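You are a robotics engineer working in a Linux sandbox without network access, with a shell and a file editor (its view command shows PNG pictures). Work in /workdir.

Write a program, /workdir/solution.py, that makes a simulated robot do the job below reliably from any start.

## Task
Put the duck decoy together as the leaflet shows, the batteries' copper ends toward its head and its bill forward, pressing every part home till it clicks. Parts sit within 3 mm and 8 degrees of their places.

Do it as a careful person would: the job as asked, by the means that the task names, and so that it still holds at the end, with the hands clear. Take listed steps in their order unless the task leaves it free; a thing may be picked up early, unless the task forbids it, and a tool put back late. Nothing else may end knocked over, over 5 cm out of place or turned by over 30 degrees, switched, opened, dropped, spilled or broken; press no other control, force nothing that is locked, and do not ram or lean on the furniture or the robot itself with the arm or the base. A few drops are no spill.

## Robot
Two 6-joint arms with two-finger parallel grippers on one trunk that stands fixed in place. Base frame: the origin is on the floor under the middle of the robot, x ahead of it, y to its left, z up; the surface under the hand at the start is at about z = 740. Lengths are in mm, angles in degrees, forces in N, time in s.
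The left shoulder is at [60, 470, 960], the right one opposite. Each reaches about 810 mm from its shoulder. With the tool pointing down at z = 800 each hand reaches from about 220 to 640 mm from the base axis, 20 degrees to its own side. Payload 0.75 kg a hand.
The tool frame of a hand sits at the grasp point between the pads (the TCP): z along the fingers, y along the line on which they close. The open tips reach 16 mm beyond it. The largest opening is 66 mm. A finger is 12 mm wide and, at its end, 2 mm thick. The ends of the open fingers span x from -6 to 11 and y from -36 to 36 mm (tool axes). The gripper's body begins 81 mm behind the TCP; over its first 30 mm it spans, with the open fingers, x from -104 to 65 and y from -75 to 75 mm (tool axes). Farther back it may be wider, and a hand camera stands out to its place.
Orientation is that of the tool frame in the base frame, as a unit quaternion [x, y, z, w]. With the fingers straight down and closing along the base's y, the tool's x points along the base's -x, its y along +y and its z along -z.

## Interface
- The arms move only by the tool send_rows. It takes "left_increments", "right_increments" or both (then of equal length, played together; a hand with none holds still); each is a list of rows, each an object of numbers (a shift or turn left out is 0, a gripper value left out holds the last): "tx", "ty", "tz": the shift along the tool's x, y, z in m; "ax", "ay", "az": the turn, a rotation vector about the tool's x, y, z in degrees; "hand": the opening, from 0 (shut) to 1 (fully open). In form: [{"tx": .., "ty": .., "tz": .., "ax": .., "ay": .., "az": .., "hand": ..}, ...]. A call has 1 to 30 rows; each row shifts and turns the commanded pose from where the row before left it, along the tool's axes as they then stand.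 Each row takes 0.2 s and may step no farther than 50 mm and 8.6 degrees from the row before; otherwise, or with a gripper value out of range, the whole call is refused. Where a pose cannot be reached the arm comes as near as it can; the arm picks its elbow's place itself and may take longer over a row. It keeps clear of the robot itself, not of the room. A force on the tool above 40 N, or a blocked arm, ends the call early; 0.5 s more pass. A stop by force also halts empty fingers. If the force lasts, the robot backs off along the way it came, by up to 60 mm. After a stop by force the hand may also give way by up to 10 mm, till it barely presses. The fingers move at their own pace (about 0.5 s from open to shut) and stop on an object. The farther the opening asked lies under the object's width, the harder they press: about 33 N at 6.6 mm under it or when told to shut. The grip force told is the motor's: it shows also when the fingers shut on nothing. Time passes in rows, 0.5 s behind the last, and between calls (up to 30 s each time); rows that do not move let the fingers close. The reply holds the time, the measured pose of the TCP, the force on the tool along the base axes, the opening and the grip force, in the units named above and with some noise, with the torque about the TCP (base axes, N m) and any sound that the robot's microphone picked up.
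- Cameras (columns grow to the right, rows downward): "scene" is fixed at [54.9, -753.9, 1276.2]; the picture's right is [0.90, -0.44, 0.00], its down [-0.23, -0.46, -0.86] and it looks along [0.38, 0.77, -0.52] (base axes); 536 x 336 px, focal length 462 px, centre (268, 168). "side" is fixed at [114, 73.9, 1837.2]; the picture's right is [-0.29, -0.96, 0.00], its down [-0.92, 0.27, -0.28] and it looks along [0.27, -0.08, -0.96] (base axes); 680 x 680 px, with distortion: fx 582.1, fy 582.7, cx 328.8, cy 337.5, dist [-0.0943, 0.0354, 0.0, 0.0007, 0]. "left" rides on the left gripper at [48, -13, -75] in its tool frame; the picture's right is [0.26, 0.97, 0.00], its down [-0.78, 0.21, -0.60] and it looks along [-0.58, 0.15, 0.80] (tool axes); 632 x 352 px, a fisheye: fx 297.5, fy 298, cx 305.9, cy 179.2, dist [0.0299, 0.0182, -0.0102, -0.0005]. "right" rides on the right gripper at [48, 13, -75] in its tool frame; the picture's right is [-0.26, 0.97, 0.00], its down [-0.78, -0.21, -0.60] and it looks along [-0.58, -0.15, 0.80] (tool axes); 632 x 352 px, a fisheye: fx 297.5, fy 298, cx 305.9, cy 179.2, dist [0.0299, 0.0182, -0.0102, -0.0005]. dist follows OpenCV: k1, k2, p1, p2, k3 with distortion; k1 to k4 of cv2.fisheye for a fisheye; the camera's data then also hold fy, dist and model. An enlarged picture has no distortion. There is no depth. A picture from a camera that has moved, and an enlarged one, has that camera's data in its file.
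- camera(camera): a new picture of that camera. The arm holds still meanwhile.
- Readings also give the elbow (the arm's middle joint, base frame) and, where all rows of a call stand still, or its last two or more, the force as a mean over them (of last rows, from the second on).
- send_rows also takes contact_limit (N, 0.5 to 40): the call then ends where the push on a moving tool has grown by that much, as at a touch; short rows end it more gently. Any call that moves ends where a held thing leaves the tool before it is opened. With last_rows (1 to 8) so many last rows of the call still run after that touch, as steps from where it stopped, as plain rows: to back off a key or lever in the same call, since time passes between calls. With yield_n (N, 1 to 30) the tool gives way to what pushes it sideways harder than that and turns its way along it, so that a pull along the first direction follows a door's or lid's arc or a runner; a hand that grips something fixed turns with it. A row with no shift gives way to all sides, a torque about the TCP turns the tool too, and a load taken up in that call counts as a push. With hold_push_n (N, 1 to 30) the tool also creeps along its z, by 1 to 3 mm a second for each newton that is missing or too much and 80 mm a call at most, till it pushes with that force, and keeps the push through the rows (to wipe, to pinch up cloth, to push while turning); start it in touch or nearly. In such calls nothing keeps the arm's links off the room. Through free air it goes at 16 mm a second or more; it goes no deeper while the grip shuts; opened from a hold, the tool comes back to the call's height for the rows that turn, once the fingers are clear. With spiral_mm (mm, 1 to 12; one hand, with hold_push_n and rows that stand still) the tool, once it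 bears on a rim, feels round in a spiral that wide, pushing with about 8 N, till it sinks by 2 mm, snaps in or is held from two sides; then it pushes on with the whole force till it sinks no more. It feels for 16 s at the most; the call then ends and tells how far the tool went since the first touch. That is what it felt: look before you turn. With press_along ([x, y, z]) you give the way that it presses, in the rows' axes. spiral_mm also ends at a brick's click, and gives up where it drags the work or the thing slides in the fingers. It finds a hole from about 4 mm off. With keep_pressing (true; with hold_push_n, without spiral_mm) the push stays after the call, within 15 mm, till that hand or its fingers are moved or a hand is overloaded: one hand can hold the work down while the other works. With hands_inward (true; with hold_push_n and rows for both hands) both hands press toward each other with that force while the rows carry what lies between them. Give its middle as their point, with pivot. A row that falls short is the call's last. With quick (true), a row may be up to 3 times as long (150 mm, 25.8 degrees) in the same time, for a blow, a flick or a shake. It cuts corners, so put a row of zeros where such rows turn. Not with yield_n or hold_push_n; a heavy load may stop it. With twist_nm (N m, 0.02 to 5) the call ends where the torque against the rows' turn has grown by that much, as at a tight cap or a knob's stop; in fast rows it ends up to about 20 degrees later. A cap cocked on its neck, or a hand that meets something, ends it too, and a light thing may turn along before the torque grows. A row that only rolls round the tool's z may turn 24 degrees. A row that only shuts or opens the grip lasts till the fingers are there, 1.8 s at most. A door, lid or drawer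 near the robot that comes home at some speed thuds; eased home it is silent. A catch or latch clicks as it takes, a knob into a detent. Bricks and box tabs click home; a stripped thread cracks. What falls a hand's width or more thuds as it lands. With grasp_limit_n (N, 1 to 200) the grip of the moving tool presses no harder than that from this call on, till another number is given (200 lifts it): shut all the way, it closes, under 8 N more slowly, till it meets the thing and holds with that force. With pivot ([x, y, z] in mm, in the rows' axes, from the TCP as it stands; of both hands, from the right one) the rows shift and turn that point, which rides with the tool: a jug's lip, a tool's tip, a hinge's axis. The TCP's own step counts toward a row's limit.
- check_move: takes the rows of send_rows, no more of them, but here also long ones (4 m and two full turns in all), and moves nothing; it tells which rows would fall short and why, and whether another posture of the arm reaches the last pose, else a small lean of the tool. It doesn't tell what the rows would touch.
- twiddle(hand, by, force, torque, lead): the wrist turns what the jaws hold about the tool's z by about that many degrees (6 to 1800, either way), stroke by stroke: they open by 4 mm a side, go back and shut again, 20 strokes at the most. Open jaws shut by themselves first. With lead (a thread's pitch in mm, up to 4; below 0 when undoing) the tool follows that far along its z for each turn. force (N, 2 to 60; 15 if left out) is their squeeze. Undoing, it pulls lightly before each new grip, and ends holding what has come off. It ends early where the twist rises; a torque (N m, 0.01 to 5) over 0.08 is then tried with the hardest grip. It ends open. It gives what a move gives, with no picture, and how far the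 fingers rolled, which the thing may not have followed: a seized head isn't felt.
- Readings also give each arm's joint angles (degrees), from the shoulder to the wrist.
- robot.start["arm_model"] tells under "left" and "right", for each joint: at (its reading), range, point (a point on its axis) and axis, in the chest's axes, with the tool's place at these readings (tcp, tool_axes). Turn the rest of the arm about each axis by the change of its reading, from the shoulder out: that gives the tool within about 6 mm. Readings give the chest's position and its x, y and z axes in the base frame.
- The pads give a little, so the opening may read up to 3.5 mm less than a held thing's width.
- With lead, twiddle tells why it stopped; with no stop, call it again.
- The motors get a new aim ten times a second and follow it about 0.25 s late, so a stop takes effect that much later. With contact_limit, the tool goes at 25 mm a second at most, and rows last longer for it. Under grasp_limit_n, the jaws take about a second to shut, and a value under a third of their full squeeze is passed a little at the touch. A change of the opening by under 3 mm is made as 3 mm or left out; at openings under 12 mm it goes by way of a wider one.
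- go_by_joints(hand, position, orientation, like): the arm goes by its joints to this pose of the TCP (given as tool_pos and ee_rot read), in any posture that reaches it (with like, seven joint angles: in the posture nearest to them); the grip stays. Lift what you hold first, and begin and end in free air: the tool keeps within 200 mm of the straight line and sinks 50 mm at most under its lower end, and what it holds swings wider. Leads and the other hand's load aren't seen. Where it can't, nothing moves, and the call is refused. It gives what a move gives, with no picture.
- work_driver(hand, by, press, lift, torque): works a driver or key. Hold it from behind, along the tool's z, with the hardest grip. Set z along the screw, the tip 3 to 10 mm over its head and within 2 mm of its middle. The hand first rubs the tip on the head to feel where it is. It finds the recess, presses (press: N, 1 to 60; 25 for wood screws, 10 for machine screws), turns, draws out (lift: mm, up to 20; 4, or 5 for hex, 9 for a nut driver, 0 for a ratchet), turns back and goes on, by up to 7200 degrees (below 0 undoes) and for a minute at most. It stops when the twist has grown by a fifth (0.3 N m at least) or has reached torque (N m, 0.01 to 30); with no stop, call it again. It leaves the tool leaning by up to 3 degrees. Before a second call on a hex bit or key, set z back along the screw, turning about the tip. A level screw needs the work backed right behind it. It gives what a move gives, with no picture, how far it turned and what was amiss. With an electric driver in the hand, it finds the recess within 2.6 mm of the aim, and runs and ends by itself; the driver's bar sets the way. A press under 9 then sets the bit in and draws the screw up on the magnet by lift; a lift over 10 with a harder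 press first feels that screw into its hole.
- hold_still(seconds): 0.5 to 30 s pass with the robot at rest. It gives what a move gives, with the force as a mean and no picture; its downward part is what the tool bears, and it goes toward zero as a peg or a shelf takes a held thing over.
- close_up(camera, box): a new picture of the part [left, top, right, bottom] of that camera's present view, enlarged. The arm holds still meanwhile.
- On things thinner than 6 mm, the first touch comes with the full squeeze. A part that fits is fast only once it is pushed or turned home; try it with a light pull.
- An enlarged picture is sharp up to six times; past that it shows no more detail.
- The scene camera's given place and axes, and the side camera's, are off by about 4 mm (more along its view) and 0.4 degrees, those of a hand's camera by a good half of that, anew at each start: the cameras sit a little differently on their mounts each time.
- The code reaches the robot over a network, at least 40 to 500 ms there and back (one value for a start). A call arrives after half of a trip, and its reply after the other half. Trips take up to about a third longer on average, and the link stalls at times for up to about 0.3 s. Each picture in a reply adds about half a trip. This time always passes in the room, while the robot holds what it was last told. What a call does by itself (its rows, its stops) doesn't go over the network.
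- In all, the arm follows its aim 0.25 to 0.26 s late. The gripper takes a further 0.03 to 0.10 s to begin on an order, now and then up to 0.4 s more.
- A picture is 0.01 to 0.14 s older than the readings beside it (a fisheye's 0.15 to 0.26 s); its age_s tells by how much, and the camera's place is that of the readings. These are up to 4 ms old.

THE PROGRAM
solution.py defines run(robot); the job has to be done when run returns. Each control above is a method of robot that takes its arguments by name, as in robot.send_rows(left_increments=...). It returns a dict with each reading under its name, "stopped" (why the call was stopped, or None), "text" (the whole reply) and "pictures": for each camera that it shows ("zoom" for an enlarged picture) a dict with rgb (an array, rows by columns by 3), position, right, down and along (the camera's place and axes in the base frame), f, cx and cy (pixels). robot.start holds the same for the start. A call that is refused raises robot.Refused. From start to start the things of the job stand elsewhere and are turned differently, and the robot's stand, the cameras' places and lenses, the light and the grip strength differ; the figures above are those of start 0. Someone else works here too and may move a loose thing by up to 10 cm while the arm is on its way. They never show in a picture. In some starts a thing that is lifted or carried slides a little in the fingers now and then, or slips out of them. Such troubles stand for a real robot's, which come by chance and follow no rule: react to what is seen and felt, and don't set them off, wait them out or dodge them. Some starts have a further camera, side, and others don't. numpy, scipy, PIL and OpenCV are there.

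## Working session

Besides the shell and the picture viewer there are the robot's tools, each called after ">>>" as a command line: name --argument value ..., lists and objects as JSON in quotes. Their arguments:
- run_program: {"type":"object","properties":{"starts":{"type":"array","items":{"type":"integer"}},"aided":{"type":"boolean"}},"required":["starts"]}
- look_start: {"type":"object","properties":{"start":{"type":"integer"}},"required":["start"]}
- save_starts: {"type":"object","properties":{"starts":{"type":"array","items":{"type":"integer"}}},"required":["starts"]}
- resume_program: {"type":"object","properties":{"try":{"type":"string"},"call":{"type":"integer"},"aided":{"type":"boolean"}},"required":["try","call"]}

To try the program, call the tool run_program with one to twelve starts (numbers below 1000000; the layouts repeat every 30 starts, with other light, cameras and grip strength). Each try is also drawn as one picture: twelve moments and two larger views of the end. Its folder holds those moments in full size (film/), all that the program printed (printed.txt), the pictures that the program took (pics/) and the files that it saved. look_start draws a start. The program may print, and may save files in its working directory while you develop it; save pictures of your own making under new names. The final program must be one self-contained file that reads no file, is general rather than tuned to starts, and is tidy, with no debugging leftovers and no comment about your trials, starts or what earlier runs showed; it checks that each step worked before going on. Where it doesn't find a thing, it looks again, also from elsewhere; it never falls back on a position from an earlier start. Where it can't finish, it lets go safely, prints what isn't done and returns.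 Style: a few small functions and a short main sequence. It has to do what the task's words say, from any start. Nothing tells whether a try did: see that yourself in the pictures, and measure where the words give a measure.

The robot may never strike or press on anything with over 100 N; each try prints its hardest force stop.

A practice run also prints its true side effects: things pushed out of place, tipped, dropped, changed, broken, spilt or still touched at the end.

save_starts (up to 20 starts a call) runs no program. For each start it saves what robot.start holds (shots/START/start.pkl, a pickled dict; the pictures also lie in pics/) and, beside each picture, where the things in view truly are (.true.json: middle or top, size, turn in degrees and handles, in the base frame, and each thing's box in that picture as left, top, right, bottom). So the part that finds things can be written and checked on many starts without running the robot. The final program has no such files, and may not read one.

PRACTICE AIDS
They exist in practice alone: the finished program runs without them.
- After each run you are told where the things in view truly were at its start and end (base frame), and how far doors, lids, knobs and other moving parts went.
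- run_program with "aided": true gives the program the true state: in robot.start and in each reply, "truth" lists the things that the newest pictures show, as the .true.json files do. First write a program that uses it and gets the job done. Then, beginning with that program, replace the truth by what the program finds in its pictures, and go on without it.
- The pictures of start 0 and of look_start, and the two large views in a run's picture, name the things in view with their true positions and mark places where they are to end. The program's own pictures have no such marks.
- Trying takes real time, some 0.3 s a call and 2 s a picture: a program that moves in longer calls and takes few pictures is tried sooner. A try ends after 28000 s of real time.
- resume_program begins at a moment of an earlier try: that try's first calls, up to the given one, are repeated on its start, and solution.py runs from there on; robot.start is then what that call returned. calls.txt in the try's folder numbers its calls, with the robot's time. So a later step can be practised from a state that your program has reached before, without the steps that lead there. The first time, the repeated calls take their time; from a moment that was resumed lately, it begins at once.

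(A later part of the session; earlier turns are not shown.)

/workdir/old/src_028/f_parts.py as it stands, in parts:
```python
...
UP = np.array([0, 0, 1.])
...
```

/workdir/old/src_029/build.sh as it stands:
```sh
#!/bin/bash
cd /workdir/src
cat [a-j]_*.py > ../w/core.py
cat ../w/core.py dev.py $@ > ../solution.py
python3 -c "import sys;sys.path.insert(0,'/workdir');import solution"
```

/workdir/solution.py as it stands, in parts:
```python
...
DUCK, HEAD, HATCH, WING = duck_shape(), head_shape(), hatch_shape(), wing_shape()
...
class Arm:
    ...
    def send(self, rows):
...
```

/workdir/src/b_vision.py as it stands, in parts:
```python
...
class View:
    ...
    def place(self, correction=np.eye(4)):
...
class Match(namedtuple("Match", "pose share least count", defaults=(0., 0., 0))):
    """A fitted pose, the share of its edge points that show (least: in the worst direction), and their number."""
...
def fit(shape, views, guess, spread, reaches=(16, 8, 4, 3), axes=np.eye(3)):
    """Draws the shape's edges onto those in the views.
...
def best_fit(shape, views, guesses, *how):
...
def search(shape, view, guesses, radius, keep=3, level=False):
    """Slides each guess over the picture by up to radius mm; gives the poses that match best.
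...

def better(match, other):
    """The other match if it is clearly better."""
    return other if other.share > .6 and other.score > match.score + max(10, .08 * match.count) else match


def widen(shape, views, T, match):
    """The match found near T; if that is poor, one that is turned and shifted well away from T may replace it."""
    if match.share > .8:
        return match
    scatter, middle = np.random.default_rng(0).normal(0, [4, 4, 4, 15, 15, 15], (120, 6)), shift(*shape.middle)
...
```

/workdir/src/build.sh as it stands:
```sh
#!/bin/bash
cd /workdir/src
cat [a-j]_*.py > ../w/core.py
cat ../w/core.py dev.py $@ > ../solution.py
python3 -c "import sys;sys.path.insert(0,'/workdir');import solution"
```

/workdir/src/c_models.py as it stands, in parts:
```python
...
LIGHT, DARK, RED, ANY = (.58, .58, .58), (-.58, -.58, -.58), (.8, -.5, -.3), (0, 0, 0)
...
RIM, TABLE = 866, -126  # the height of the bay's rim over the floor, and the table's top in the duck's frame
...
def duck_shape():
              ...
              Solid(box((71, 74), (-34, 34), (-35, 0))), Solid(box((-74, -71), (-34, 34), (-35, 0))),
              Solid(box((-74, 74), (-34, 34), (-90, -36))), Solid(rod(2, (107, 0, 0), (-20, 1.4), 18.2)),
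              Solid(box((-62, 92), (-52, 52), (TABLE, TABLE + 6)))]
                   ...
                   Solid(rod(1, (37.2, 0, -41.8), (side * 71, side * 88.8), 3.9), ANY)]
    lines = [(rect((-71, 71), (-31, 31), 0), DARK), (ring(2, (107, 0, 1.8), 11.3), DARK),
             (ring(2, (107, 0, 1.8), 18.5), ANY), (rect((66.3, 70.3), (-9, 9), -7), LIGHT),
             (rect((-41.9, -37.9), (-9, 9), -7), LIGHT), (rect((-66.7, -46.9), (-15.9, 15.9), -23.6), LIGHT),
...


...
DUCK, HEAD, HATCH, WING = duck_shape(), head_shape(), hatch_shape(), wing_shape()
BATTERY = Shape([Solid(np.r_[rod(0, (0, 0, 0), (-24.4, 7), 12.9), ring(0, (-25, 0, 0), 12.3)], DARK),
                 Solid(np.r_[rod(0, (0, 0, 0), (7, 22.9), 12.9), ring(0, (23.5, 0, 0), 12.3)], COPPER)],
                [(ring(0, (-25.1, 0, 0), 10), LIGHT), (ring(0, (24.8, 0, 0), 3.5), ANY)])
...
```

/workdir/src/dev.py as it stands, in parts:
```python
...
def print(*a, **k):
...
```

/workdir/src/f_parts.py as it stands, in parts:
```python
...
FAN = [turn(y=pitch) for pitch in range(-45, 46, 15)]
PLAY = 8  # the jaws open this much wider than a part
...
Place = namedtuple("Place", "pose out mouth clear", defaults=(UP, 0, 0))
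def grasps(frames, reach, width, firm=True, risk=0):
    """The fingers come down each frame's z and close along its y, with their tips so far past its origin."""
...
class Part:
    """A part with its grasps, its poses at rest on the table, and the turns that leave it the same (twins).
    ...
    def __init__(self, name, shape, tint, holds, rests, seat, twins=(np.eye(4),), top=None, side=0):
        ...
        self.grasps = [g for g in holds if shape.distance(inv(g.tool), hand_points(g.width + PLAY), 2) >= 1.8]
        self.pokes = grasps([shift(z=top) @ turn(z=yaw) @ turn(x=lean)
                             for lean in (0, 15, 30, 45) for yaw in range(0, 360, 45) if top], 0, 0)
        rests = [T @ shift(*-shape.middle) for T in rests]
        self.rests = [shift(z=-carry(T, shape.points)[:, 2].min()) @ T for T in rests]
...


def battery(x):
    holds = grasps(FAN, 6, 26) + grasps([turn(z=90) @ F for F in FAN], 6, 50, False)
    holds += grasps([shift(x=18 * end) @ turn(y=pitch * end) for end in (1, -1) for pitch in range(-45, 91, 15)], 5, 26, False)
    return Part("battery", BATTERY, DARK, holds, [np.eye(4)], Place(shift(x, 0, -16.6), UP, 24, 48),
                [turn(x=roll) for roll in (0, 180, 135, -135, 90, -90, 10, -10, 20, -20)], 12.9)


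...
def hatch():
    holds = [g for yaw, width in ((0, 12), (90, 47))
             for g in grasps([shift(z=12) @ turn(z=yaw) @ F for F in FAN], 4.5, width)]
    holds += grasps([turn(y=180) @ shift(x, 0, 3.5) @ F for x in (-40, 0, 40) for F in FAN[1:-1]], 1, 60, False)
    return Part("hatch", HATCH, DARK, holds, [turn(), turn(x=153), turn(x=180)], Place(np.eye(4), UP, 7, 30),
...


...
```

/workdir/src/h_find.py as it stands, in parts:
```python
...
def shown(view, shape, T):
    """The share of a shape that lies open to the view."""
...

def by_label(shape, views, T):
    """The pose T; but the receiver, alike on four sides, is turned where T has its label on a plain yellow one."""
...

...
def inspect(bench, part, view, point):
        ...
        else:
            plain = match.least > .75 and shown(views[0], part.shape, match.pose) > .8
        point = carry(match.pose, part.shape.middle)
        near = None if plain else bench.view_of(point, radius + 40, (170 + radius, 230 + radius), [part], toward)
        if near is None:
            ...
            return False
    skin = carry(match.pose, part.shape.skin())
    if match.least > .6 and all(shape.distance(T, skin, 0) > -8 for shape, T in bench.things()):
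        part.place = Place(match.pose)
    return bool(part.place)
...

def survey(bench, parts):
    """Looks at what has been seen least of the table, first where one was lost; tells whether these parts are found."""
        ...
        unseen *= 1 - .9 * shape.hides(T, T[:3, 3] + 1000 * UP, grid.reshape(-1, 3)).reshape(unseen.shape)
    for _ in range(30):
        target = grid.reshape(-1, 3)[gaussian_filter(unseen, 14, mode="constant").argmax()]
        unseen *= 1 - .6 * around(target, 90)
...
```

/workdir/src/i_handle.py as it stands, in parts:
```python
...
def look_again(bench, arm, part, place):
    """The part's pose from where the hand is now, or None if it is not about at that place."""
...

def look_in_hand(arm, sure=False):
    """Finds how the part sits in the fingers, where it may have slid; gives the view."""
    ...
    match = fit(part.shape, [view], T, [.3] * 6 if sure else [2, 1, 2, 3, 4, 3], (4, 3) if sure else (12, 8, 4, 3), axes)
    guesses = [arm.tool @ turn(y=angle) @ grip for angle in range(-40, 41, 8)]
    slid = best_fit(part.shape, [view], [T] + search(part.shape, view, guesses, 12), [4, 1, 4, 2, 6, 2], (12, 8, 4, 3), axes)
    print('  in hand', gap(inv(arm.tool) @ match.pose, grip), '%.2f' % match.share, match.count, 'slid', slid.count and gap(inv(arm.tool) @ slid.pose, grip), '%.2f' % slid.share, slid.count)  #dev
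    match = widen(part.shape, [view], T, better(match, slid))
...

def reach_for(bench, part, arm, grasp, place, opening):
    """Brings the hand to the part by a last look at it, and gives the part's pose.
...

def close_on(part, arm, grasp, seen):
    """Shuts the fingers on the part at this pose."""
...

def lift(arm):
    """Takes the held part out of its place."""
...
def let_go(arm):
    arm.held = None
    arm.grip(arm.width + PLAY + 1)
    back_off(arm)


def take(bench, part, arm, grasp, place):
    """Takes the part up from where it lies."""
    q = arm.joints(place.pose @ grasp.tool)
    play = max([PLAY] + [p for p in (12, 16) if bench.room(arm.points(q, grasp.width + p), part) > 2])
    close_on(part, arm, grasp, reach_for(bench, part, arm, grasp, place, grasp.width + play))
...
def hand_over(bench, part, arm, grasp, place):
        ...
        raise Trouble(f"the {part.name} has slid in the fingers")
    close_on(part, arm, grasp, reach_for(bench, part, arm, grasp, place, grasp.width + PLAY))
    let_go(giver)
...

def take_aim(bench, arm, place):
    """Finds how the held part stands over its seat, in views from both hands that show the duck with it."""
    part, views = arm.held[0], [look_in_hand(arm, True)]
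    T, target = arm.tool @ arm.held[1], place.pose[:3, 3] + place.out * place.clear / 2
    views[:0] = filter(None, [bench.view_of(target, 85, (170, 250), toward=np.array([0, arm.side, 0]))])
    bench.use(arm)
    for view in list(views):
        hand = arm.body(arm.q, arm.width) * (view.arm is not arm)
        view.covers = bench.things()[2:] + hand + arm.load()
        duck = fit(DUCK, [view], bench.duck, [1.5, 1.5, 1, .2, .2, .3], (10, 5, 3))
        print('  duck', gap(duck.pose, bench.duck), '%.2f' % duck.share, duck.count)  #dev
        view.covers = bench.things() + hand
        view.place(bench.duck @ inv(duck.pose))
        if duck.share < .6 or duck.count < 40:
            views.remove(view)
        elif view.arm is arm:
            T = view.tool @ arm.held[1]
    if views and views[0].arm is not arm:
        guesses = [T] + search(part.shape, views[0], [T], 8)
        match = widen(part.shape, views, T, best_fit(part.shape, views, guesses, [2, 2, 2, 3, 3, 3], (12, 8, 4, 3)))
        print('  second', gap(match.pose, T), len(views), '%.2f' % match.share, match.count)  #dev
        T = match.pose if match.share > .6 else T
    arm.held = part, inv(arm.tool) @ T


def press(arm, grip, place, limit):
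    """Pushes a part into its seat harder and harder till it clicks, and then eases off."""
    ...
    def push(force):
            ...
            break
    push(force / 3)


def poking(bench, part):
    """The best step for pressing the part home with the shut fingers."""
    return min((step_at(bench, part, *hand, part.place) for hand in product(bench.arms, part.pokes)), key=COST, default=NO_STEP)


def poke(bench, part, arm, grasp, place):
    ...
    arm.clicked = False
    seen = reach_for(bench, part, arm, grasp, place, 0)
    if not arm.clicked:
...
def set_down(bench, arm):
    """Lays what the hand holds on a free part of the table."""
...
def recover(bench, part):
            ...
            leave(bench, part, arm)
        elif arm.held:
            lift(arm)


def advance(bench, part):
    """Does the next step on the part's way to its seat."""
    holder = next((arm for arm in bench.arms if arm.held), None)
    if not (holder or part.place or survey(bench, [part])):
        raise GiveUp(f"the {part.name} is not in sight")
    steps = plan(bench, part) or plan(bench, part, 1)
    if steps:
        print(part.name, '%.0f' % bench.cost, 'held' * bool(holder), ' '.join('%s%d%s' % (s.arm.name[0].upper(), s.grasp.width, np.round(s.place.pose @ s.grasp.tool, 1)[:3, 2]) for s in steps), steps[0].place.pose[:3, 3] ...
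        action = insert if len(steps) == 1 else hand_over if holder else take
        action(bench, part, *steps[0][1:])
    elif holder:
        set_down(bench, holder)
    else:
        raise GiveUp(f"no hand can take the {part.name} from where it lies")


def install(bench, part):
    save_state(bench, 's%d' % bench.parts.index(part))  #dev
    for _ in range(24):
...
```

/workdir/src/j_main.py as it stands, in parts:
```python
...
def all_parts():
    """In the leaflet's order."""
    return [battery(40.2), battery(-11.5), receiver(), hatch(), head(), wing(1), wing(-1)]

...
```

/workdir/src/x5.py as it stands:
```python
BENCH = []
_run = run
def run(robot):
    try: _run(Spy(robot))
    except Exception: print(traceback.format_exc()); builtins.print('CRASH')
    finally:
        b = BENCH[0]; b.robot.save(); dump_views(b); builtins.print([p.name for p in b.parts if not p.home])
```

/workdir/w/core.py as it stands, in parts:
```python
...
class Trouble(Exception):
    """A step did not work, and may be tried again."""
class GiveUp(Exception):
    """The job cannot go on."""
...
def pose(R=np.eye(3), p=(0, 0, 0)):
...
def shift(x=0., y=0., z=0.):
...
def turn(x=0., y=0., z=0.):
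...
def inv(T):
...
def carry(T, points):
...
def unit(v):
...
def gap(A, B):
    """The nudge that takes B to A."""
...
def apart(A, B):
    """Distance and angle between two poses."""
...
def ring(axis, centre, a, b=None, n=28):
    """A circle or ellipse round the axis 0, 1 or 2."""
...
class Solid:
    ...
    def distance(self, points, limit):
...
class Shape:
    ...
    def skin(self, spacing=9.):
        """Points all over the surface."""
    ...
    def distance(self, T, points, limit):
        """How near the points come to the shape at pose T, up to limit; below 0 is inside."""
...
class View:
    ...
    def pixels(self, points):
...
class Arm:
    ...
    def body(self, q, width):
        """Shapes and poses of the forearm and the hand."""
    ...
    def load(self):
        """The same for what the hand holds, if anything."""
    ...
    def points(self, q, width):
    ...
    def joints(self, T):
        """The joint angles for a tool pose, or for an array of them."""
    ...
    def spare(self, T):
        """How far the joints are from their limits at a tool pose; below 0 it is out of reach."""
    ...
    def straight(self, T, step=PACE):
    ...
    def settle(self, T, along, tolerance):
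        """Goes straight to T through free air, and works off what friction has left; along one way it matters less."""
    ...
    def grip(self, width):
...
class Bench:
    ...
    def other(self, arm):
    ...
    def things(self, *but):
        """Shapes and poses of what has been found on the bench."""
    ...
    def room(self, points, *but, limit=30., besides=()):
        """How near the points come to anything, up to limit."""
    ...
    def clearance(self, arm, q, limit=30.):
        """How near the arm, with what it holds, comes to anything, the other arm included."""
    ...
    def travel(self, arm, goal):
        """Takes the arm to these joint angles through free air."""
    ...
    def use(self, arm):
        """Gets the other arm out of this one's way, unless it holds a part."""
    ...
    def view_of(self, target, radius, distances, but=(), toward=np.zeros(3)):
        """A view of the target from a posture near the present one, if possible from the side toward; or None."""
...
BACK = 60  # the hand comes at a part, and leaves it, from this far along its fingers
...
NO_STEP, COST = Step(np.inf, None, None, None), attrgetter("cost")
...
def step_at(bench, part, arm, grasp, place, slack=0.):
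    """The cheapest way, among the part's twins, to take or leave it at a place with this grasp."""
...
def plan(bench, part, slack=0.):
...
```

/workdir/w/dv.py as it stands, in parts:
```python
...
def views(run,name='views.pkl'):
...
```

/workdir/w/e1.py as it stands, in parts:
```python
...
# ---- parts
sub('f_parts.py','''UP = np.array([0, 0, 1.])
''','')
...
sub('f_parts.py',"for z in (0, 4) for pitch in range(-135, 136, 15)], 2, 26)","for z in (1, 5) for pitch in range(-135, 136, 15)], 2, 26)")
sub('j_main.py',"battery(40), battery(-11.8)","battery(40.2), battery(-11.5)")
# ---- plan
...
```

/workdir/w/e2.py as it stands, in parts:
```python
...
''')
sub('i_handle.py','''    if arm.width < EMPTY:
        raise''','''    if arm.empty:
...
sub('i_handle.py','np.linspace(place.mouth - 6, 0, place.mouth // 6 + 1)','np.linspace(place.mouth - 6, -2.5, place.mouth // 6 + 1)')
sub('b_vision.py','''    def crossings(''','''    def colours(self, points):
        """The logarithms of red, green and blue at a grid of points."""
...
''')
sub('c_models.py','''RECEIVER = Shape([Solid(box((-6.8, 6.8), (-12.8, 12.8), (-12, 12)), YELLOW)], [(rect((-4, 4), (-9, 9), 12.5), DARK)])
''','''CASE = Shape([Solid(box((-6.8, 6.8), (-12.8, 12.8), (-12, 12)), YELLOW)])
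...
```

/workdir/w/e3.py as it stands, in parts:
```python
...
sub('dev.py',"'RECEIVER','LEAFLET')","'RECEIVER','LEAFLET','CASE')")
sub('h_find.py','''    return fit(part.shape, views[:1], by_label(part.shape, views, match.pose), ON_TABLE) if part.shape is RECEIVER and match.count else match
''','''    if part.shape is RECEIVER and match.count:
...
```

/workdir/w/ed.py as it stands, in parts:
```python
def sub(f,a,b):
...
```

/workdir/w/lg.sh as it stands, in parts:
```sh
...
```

View /workdir/w/a.png

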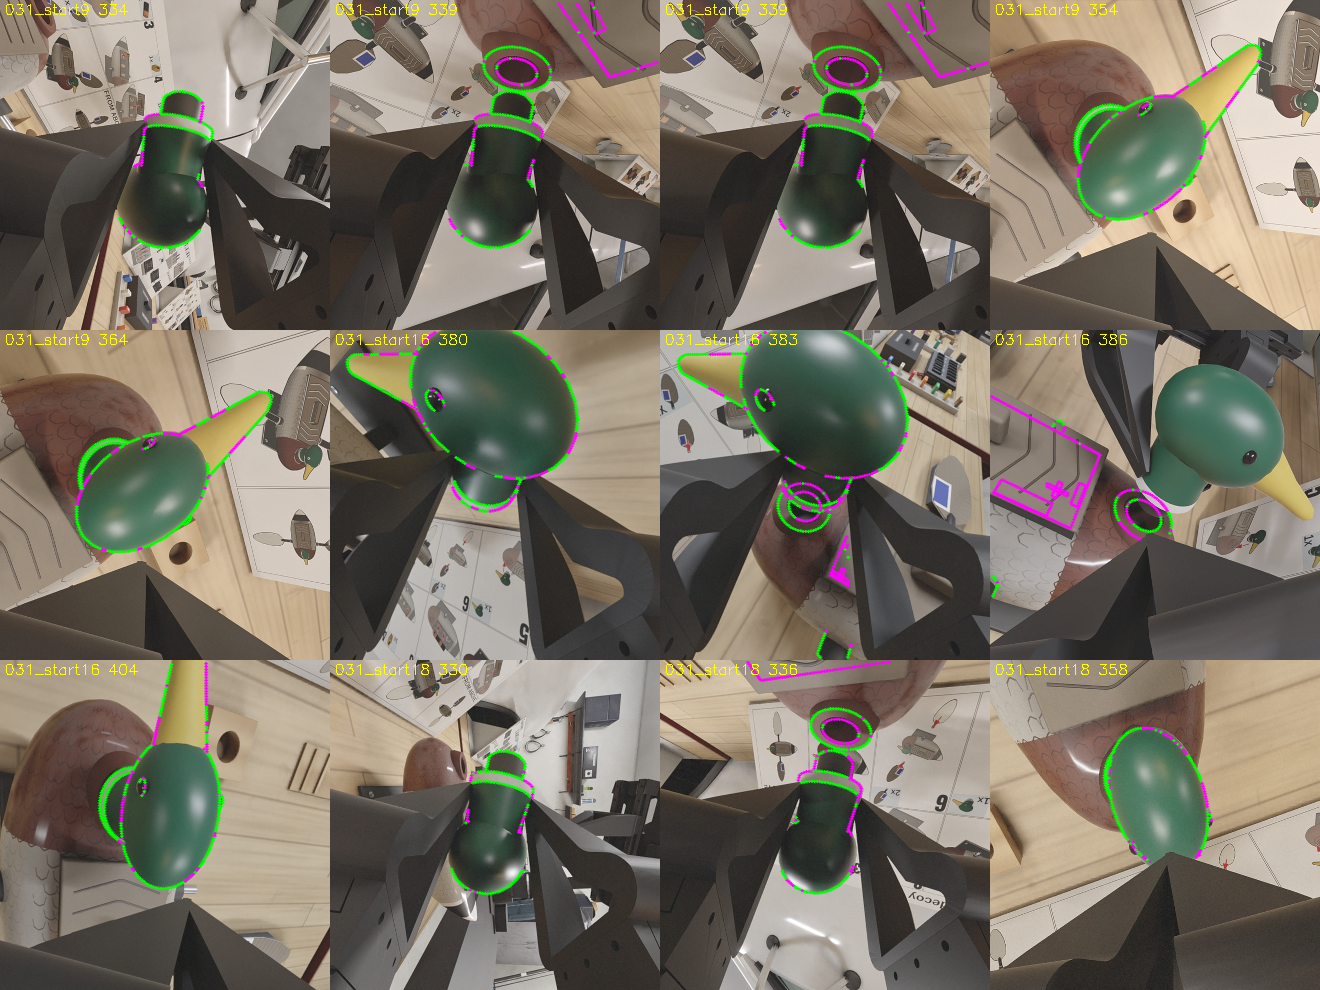

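```bash
cd /workdir; W=150 w/lg.sh 031_start25 325 426 'settle|survey' | head -20; cd w; export OMP_NUM_THREADS=1 OPENBLAS_NUM_THREADS=1; cat > t32.py <<'E'
from dv import *
from mont import mont
import sys
ims=[]
for run,ns in (('031_start9',(339,)),('031_start18',(336,)),('029_start2',(137,)),('031_start16',(20,30,40))):
    V,duck=views(run)
    for n in ns:
        v=min(V,key=lambda v:abs(v.n-n));T=v.camera@v.fits['DUCK'][0]
        # rectify onto the plane z=1.8
        x,y=np.mgrid[-25:25:.125,-25:25:.125];P=carry(T,np.stack([x+107,y,0*x+1.8],-1))
        im=cv2.remap((255*(v.rgb[:,:,::-1]/255)**.6).astype(np.uint8),np.float32(v.pixels(P)),None,cv2.INTER_CUBIC)
        for r in (11.3,18.5):
            for a in range(0,360,15): cv2.circle(im,(int(200+8*r*np.cos(np.radians(a))),int(200+8*r*np.sin(np.radians(a)))),1,(0,255,255),-1)
        ims.append(im);print(unit(carry(inv(T),v.eye)-[107,0,0]))
mont(ims,'a.png',3)
E
python3 t32.py
```

```text
325 wide [10.6 12.6 1.8 -20.1 8.8 9. ] 0.56 551 False
325 look hatch [13.6 4.9 -1.5 -0.6 -3.5 -12.1] 0.44 544
325 the hatch is no longer where it was
328 blob hatch [-200. -0.3 -112. ] 0.87 0.46 137
331 near [-224.8 -15.1 -106.2 126. 122.5 8.7] 0.55 0.45 504
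331 blob hatch [-202.7 -308.2 -112. ] 0.96 0.68 152
334 near [-229.5 -246.5 -107.5 -127. -124.6 3. ] 0.43 0.32 436
334 blob hatch [-158.7 155.4 -112. ] 0.81 0.46 105
339 near [-175.6 118.1 -103.3 103.7 -105.1 -37.6] 0.42 0.21 516
360 blob hatch [-202.3 -260.2 -112. ] 0.77 0.42 231
363 near [-220.6 -208.5 -107.3 113.3 109.5 30.9] 0.41 0.31 459
363 blob hatch [-200.8 -88.3 -112. ] 0.86 0.44 217
366 near [-220.7 -88.1 -108.5 113.6 111.3 26. ] 0.46 0.34 512
366 blob hatch [-115.9 -449. -112. ] 0.75 0.57 169
369 near [-108.3 -458.7 -106.1 -4.1 -172.2 -47.8] 0.59 0.36 434
369 blob hatch [-119.3 -373. -112. ] 0.75 0.56 173
372 near [-126.2 -385.7 -108.6 -127.9 -124.3 -0.2] 0.52 0.49 447
382 blob hatch [373.1 -333.3 -112. ] 0.85 0.59 124
385 near [364.2 -343.3 -105.9 115.3 112.7 23.8] 0.52 0.26 489
388 blob hatch [-201.4 -164.2 -112. ] 0.91 0.52 263
[-0.65 -0.52  0.56]
[-0.77  0.31  0.57]
[-0.17 -0.79  0.58]
[-0.8   0.08  0.59]
[ 0.09 -0.66  0.75]
[-0.78  0.36  0.51]
```

View /workdir/w/a.png

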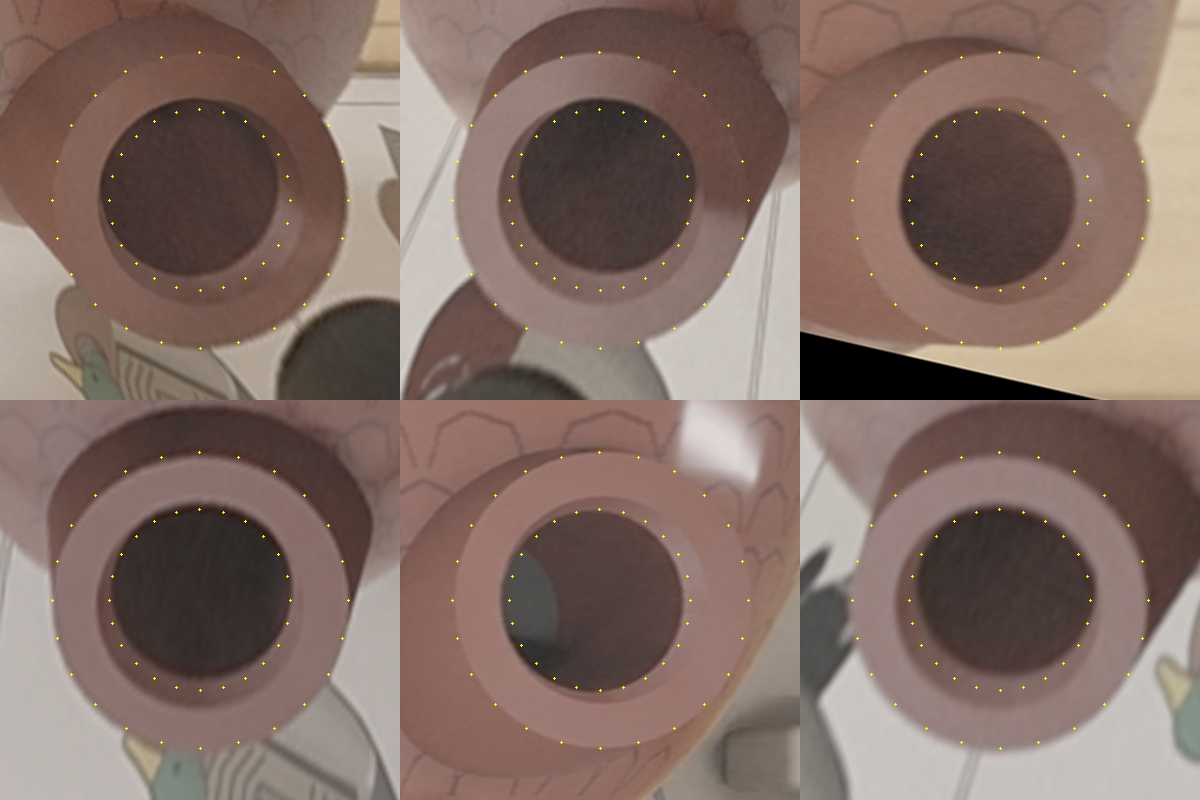

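```bash
cd /workdir; W=150 w/lg.sh 031_start25 405 426 'settle|survey' | tail -5
```

```text
424 near [-221. -260.7 -108. 114.1 109.5 27.3] 0.44 0.35 467
424 blob hatch [-39.8 478.4 -112. ] 0.91 0.82 98
424 no hand can take the hatch from where it lies
426 Not fitted: hatch, head, wing, wing
426 calls 426 real 968 s robot 1014.7
```

```bash
cd /workdir/w; export OMP_NUM_THREADS=1 OPENBLAS_NUM_THREADS=1; cp -r ../src ../old/src_031; cat > e4.py <<'E'
from ed import *
# neck socket
sub('c_models.py','(-20, 1.4), 18.2)','(-20, .4), 18.2)')
sub('c_models.py','ring(2, (107, 0, 1.8), 11.3)','ring(2, (107, 0, .4), 11.2)')
sub('c_models.py','ring(2, (107, 0, 1.8), 18.5)','ring(2, (107, 0, 1.8), 18.3)')
# swings must earn their keep
between('b_vision.py','def better(','def widen','''def better(match, other):
    """The other match if it is clearly better; the farther it is turned, the more clearly."""
    if other.share < .6:
        return match
    margin = max(10, .08 * match.count) * (1 + apart(match.pose, other.pose)[1] / 30)
    return other if other.score > match.score + margin else match


''')
# parts
sub('f_parts.py','''        self.pokes = grasps([shift(z=top) @ turn(z=yaw) @ turn(x=lean)
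                             for lean in (0, 15, 30, 45) for yaw in range(0, 360, 45) if top], 0, 0)
''','''        self.pokes = [g for lean, yaw in product((0, 15, 30, 45), range(0, 360, 45)) if top
                      for g in grasps([shift(z=top) @ turn(z=yaw) @ turn(x=lean)], 0, 0, risk=lean / 4)]
''')
sub('f_parts.py','def battery(x):\n','def battery(x, slant=0.):\n    """With a slant it comes down toward the contact ahead of it."""\n')
sub('f_parts.py','''    return Part("battery", BATTERY, DARK, holds, [np.eye(4)], Place(shift(x, 0, -16.6), UP, 24, 48),
''','''    seat = Place(shift(x, 0, -16.6), unit(np.array([-slant, 0, 1])), 24, 48)
    return Part("battery", BATTERY, DARK, holds, [np.eye(4)], seat,
''')
sub('j_main.py','battery(40.2), ','battery(41.4, .08), ')
sub('f_parts.py','''    holds = [g for yaw, width in ((0, 12), (90, 47))
             for g in grasps([shift(z=12) @ turn(z=yaw) @ F for F in FAN], 4.5, width)]
''','''    holds = [g for (yaw, width), F in product(((0, 12), (90, 47)), FAN)
             for g in grasps([shift(z=12) @ turn(z=yaw) @ F], 4.5, width, risk=20 * (1 - F[2, 2]))]
''')
# handling
between('i_handle.py','def reach_for(','def close_on','''def reach_for(bench, part, arm, grasp, place):
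    """Brings the hand to the part by a last look at it, and gives the part's pose.

    Where the part is sure to be, in a hand or in its seat, the hand goes on even if the look does not make it out.
    """
    giver, q = bench.other(bench.use(arm)), arm.joints(place.pose @ grasp.tool)
    wider = [play for play in (12, 16)
             if bench.room(arm.points(q, grasp.width + play), part, besides=giver.body(giver.q, giver.width)) > 3]
    arm.grip(grasp.width and grasp.width + max([PLAY] + wider))
    bench.travel(arm, arm.joints(place.pose @ grasp.tool @ shift(z=-BACK)))
    seen = look_again(bench, arm, part, place)
    if seen is None and not giver.held and grasp.width:
        part.place, part.lost_at = None, place.pose[:3, 3]
        raise Trouble(f"the {part.name} is no longer where it was")
    seen = place.pose if seen is None else seen
    part.place, T = part.place and place._replace(pose=seen), seen @ grasp.tool
    if np.any(apart(T, place.pose @ grasp.tool) > [8, 12]) or arm.spare(T) < 0:
        giver.held = giver.held and (part, inv(giver.tool) @ seen)
        raise Trouble(f"the {part.name} is not as it was seen before")
    arm.settle(T @ shift(z=-18), T[:3, 2], 1.5)
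    arm.straight(T, 9)
    print('  at grasp', gap(arm.tool, T), arm.force)  #dev
    return seen


def back_off(arm):
    """Draws the hand back, at first gently; fingers that have got stuck are opened wider."""
    start = arm.tool
    for _ in range(3):
        arm.straight(start @ shift(z=-9), 9)
        print('     back', gap(inv(start) @ arm.tool, np.eye(4))[:3])  #dev
        if apart(arm.tool, start)[0] > 3:
            break
        arm.grip(arm.width + PLAY)
    arm.straight(start @ shift(z=-BACK))


''')
between('i_handle.py','''    q = arm.joints(place.pose @ grasp.tool)
    play =''','    lift(arm)','''    close_on(part, arm, grasp, reach_for(bench, part, arm, grasp, place))
''')
sub('i_handle.py','reach_for(bench, part, arm, grasp, place, grasp.width + PLAY))','reach_for(bench, part, arm, grasp, place))')
sub('i_handle.py','reach_for(bench, part, arm, grasp, place, 0)','reach_for(bench, part, arm, grasp, place)')
sub('i_handle.py','''    arm.held = None
    arm.grip(arm.width + PLAY + 1)
''','''    arm.held = None
    before = arm.tool  #dev
    arm.grip(arm.width + PLAY + 1)
    print('     opened', gap(arm.tool, before)[:3])  #dev
''')
sub('i_handle.py','    push(force / 3)\n','    push(0.)\n')
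sub('i_handle.py','''    return min((step_at(bench, part, *hand, part.place) for hand in product(bench.arms, part.pokes)), key=COST, default=NO_STEP)
''','''    steps = [step_at(bench, part, *hand, part.place) for hand in product(bench.arms, part.pokes)]
    return min((step for step in steps if step.arm), key=lambda step: step.cost + step.grasp.risk, default=NO_STEP)
''')
sub('i_handle.py','''    guesses = [arm.tool @ turn(y=angle) @ grip for angle in range(-40, 41, 8)]
    slid = best_fit(part.shape, [view], [T] + search(part.shape, view, guesses, 12), [4, 1, 4, 2, 6, 2], (12, 8, 4, 3), axes)
''','''    guesses = [T] + search(part.shape, view, swings(arm.tool, grip), 12)
    slid = best_fit(part.shape, [view], guesses, [4, 1, 4, 2, 6, 2], (12, 8, 4, 3), axes)
''')
sub('i_handle.py','def look_in_hand(','''def swings(tool, grip):
    """The poses that a held part takes as it swings between the pads."""
    return [tool @ turn(y=angle) @ grip for angle in range(-48, 49, 8)]


def look_in_hand(''')
between('i_handle.py','def take_aim(','def press(','''def take_aim(bench, arm, place):
    """Finds how the held part stands over its seat, in views from both hands that show the duck with it."""
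    part, own = arm.held[0], look_in_hand(arm, True)
    target, side = place.pose[:3, 3] + place.out * place.clear / 2, np.array([0, arm.side, 0])
    second = bench.view_of(target, 85, (170, 250), toward=side) or bench.view_of(target, 85, (250, 420), toward=side)
    views, tool = [second, own] if second else [own], arm.tool
    for view in views:
        hand = arm.body(arm.q, arm.width) * (view is second)
        view.covers = bench.things()[2:] + hand + arm.load()
        duck = fit(DUCK, [view], bench.duck, [1.5, 1.5, 1, .2, .2, .3], (10, 5, 3))
        print('  duck', gap(duck.pose, bench.duck), '%.2f' % duck.share, duck.count)  #dev
        view.covers = bench.things() + hand
        view.place(bench.duck @ inv(duck.pose) if duck.share > .6 and duck.count > 40 else np.eye(4))
    T = own.tool @ arm.held[1]
    if second:
        near = best_fit(part.shape, views, [T] + search(part.shape, second, [T], 8), [2, 2, 2, 3, 3, 3], (12, 8, 4, 3))
        swung = search(part.shape, second, swings(own.tool, arm.held[1]), 12)
        match = widen(part.shape, views, T, better(near, best_fit(part.shape, views, swung, [4] * 6, (12, 8, 4, 3))))
        print('  second', gap(match.pose, T), len(views), '%.2f' % match.share, match.count)  #dev
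        T = match.pose if match.share > .5 else T
    arm.held = part, inv(tool) @ T
    bench.use(arm)


''')
sub('i_handle.py','''        elif arm.held:
            lift(arm)
''','''        elif arm.held:
            lift(arm)
        elif bench.clearance(arm, arm.q) < 8:
            back_off(arm)
''')
between('i_handle.py','def advance(','def install','''def advance(bench, part):
    """Does the next step on the part's way to its seat."""
    holder = next((arm for arm in bench.arms if arm.held), None)
    if not (holder or part.place or find_again(bench, part)):
        raise GiveUp(f"the {part.name} is not in sight")
    steps = plan(bench, part) or plan(bench, part, 1) or part.misses and plan(bench, part, 3)
    if steps:
        print(part.name, '%.0f' % bench.cost, 'held' * bool(holder), ' '.join('%s%d%s' % (s.arm.name[0].upper(), s.grasp.width, np.round(s.place.pose @ s.grasp.tool, 1)[:3, 2]) for s in steps), steps[0].place.pose[:3, 3])  #dev
        action = insert if len(steps) == 1 else hand_over if holder else take
        action(bench, part, *steps[0][1:])
    elif holder:
        set_down(bench, holder)
    else:
        part.place, part.lost_at = None, part.place.pose[:3, 3]
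        raise Trouble(f"no hand can take the {part.name} from where it seems to lie")


''')
# finding
sub('h_find.py','''            plain = match.least > .75 and shown(views[0], part.shape, match.pose) > .8
''','''            plain = match.least > .75 and shown(views[0], part.shape, match.pose) > .8
            plain = plain and (len(views) > 1 or part.lost_at is None)
''')
sub('h_find.py','''    skin = carry(match.pose, part.shape.skin())
    if match.least > .6 and all(shape.distance(T, skin, 0) > -8 for shape, T in bench.things()):
''','''    if (plain or len(views) > 1) and match.least > .6 and has_room(bench, part, match.pose):
''')
sub('h_find.py','def by_label(','''def has_room(bench, part, T):
    """Whether the part can lie at this pose without reaching deep into something else."""
    return all(shape.distance(place, carry(T, part.shape.skin()), 0) > -8 for shape, place in bench.things())


def by_label(''')
sub('h_find.py','def survey(bench, parts):','def survey(bench, parts, count=30):')
sub('h_find.py','    for _ in range(30):\n','    for _ in range(count):\n')
open('/workdir/src/h_find.py','a').write('''

def search_duck(bench, part):
    """Looks for a part that has fallen into the bay or onto the duck, where it may lie any way round."""
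    view, shape, random = bench.view_of(bench.duck[:3, 3], 140, (210, 280)), part.shape, bench.random
    if view is None:
        return False
    guesses = [bench.duck @ shift(*random.uniform([-80, -40, -35], [80, 40, 0])) @ turn(*random.normal(0, 15, 2))
               @ turn(z=yaw) @ part.rests[random.integers(len(part.rests))] for yaw in np.linspace(0, 360, 2000)]
    view.covers = []
    guesses = search(shape, view, guesses, 15 + shape.radius, 40)
    view.covers = bench.things()
    matches = [fit(shape, [view], T, [8, 8, 12, 10, 10, 10], (16, 12, 8, 4, 3)) for T in guesses]
    match = max((m for m in matches if has_room(bench, part, m.pose)), key=lambda m: m.score, default=Match(None))
    print('  on duck', match.count and gap(match.pose, bench.duck), '%.2f %.2f' % match[1:3], match.count)  #dev
    if match.share > .7 and match.least > .55 and shown(view, shape, match.pose) > .6:
        part.place = Place(by_label(shape, [view], match.pose), UP, 0, BACK)
    return bool(part.place)


def find_again(bench, part):
    """Looks for a missing part on the table and on the duck, again and again from other places."""
    on_duck = part.lost_at is not None and DUCK.distance(bench.duck, part.lost_at[None] - [[0, 0, part.lost_at[2] - RIM]], 60) < 60
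    return any(count and survey(bench, [part], count) or search_duck(bench, part) for count in (3 * (not on_duck), 4, 8, 30))
''')
E
python3 e4.py; cd ../src; ./build.sh x5.py; cd ../w; cat > t33.py <<'E'
from dv import *
from mont import mont
import sys,time
run,k=sys.argv[1],int(sys.argv[2]);V,duck=views(run);b=Bench(R,all_parts());b.duck=duck
D=pickle.load(open(f'/workdir/runs/{run}/s{k}.pkl','rb'));b.leaflet=D['leaflet']
for p,d in zip(b.parts,D['parts']): p.place=d['place'] and Place(*d['place'][:4])
p=b.parts[k];ims=[]
for n in map(int,sys.argv[3:]):
    p.place=None;v=min(V,key=lambda v:abs(v.n-n));b.view_of=lambda *a,**k:v;t=time.time()
    ok=search_duck(b,p);print(v.n,ok,time.time()-t,np.linalg.norm(v.eye-duck[:3,3]))
    ims.append(draw(v,[(p.shape,p.place.pose)] if ok else [],scale=440/v.rgb.shape[1]))
    if ok:
        t=time.time();s=plan(b,p) or plan(b,p,1) or plan(b,p,3);print([(x.arm.name,x.grasp.width,round(x.cost)) for x in s],time.time()-t)
mont(ims,'a.png',3)
E
python3 t33.py 031_start25 3 316 325 40
```

```text
  on duck [ -26.63    2.73   15.3  -131.83    1.88   10.64] 0.71 0.52 458
316 False 7.4057276248931885 172.4086424769873
  on duck [  0.84  -3.52  13.   165.47   9.52 -11.1 ] 0.69 0.52 468
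325 False 7.786998271942139 160.25598385485048
  on duck [-18.17   7.45  10.89 178.26  -3.14  -3.86] 0.73 0.62 513
39 True 8.322425842285156 317.95635531672326
[('left', 60, 0), ('right', 47, 0), ('right', 47, 0)] 1.0709507465362549
```

```bash
cd /workdir/w; export OMP_NUM_THREADS=1 OPENBLAS_NUM_THREADS=1; cat > e5.py <<'E'
from ed import *
sub('h_find.py','''    if match.share > .7 and match.least > .55 and shown(view, shape, match.pose) > .6:
''','''    if match.share > (.68 if shape in (BATTERY, HEAD) else .83) and match.least > .5 and shown(view, shape, match.pose) > .6:
''')
E
python3 e5.py; cd ../src; cat > x6.py <<'E'
_insert = insert
DROP = {}
def insert(bench, part, arm, grasp, place):
    k = bench.parts.index(part)
    if not DROP:
        rng = np.random.default_rng(int(bench.duck[0, 3] * 1000)); DROP['rng'] = rng; DROP['which'] = list(rng.choice(6, 2, replace=False))
    if k in DROP['which']:
        DROP['which'].remove(k); rng = DROP['rng']
        T = shift(*place.out * place.clear + [*rng.normal(0, [20, 12]), rng.uniform(15, 50)]) @ place.pose @ inv(arm.held[1])
        bench.travel(bench.use(arm), arm.joints(T))
        print('DROP', part.name, gap(arm.tool @ arm.held[1], bench.duck))
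        arm.grip(50 if arm.width < 30 else 66); arm.send([{}] * 4); arm.grip(0)
        raise Trouble('dropped on purpose')
    _insert(bench, part, arm, grasp, place)
E
./build.sh x6.py x5.py; python3 -m pyflakes ../solution.py 2>&1 | head -5
```

```text
python3.13: No module named pyflakes
```

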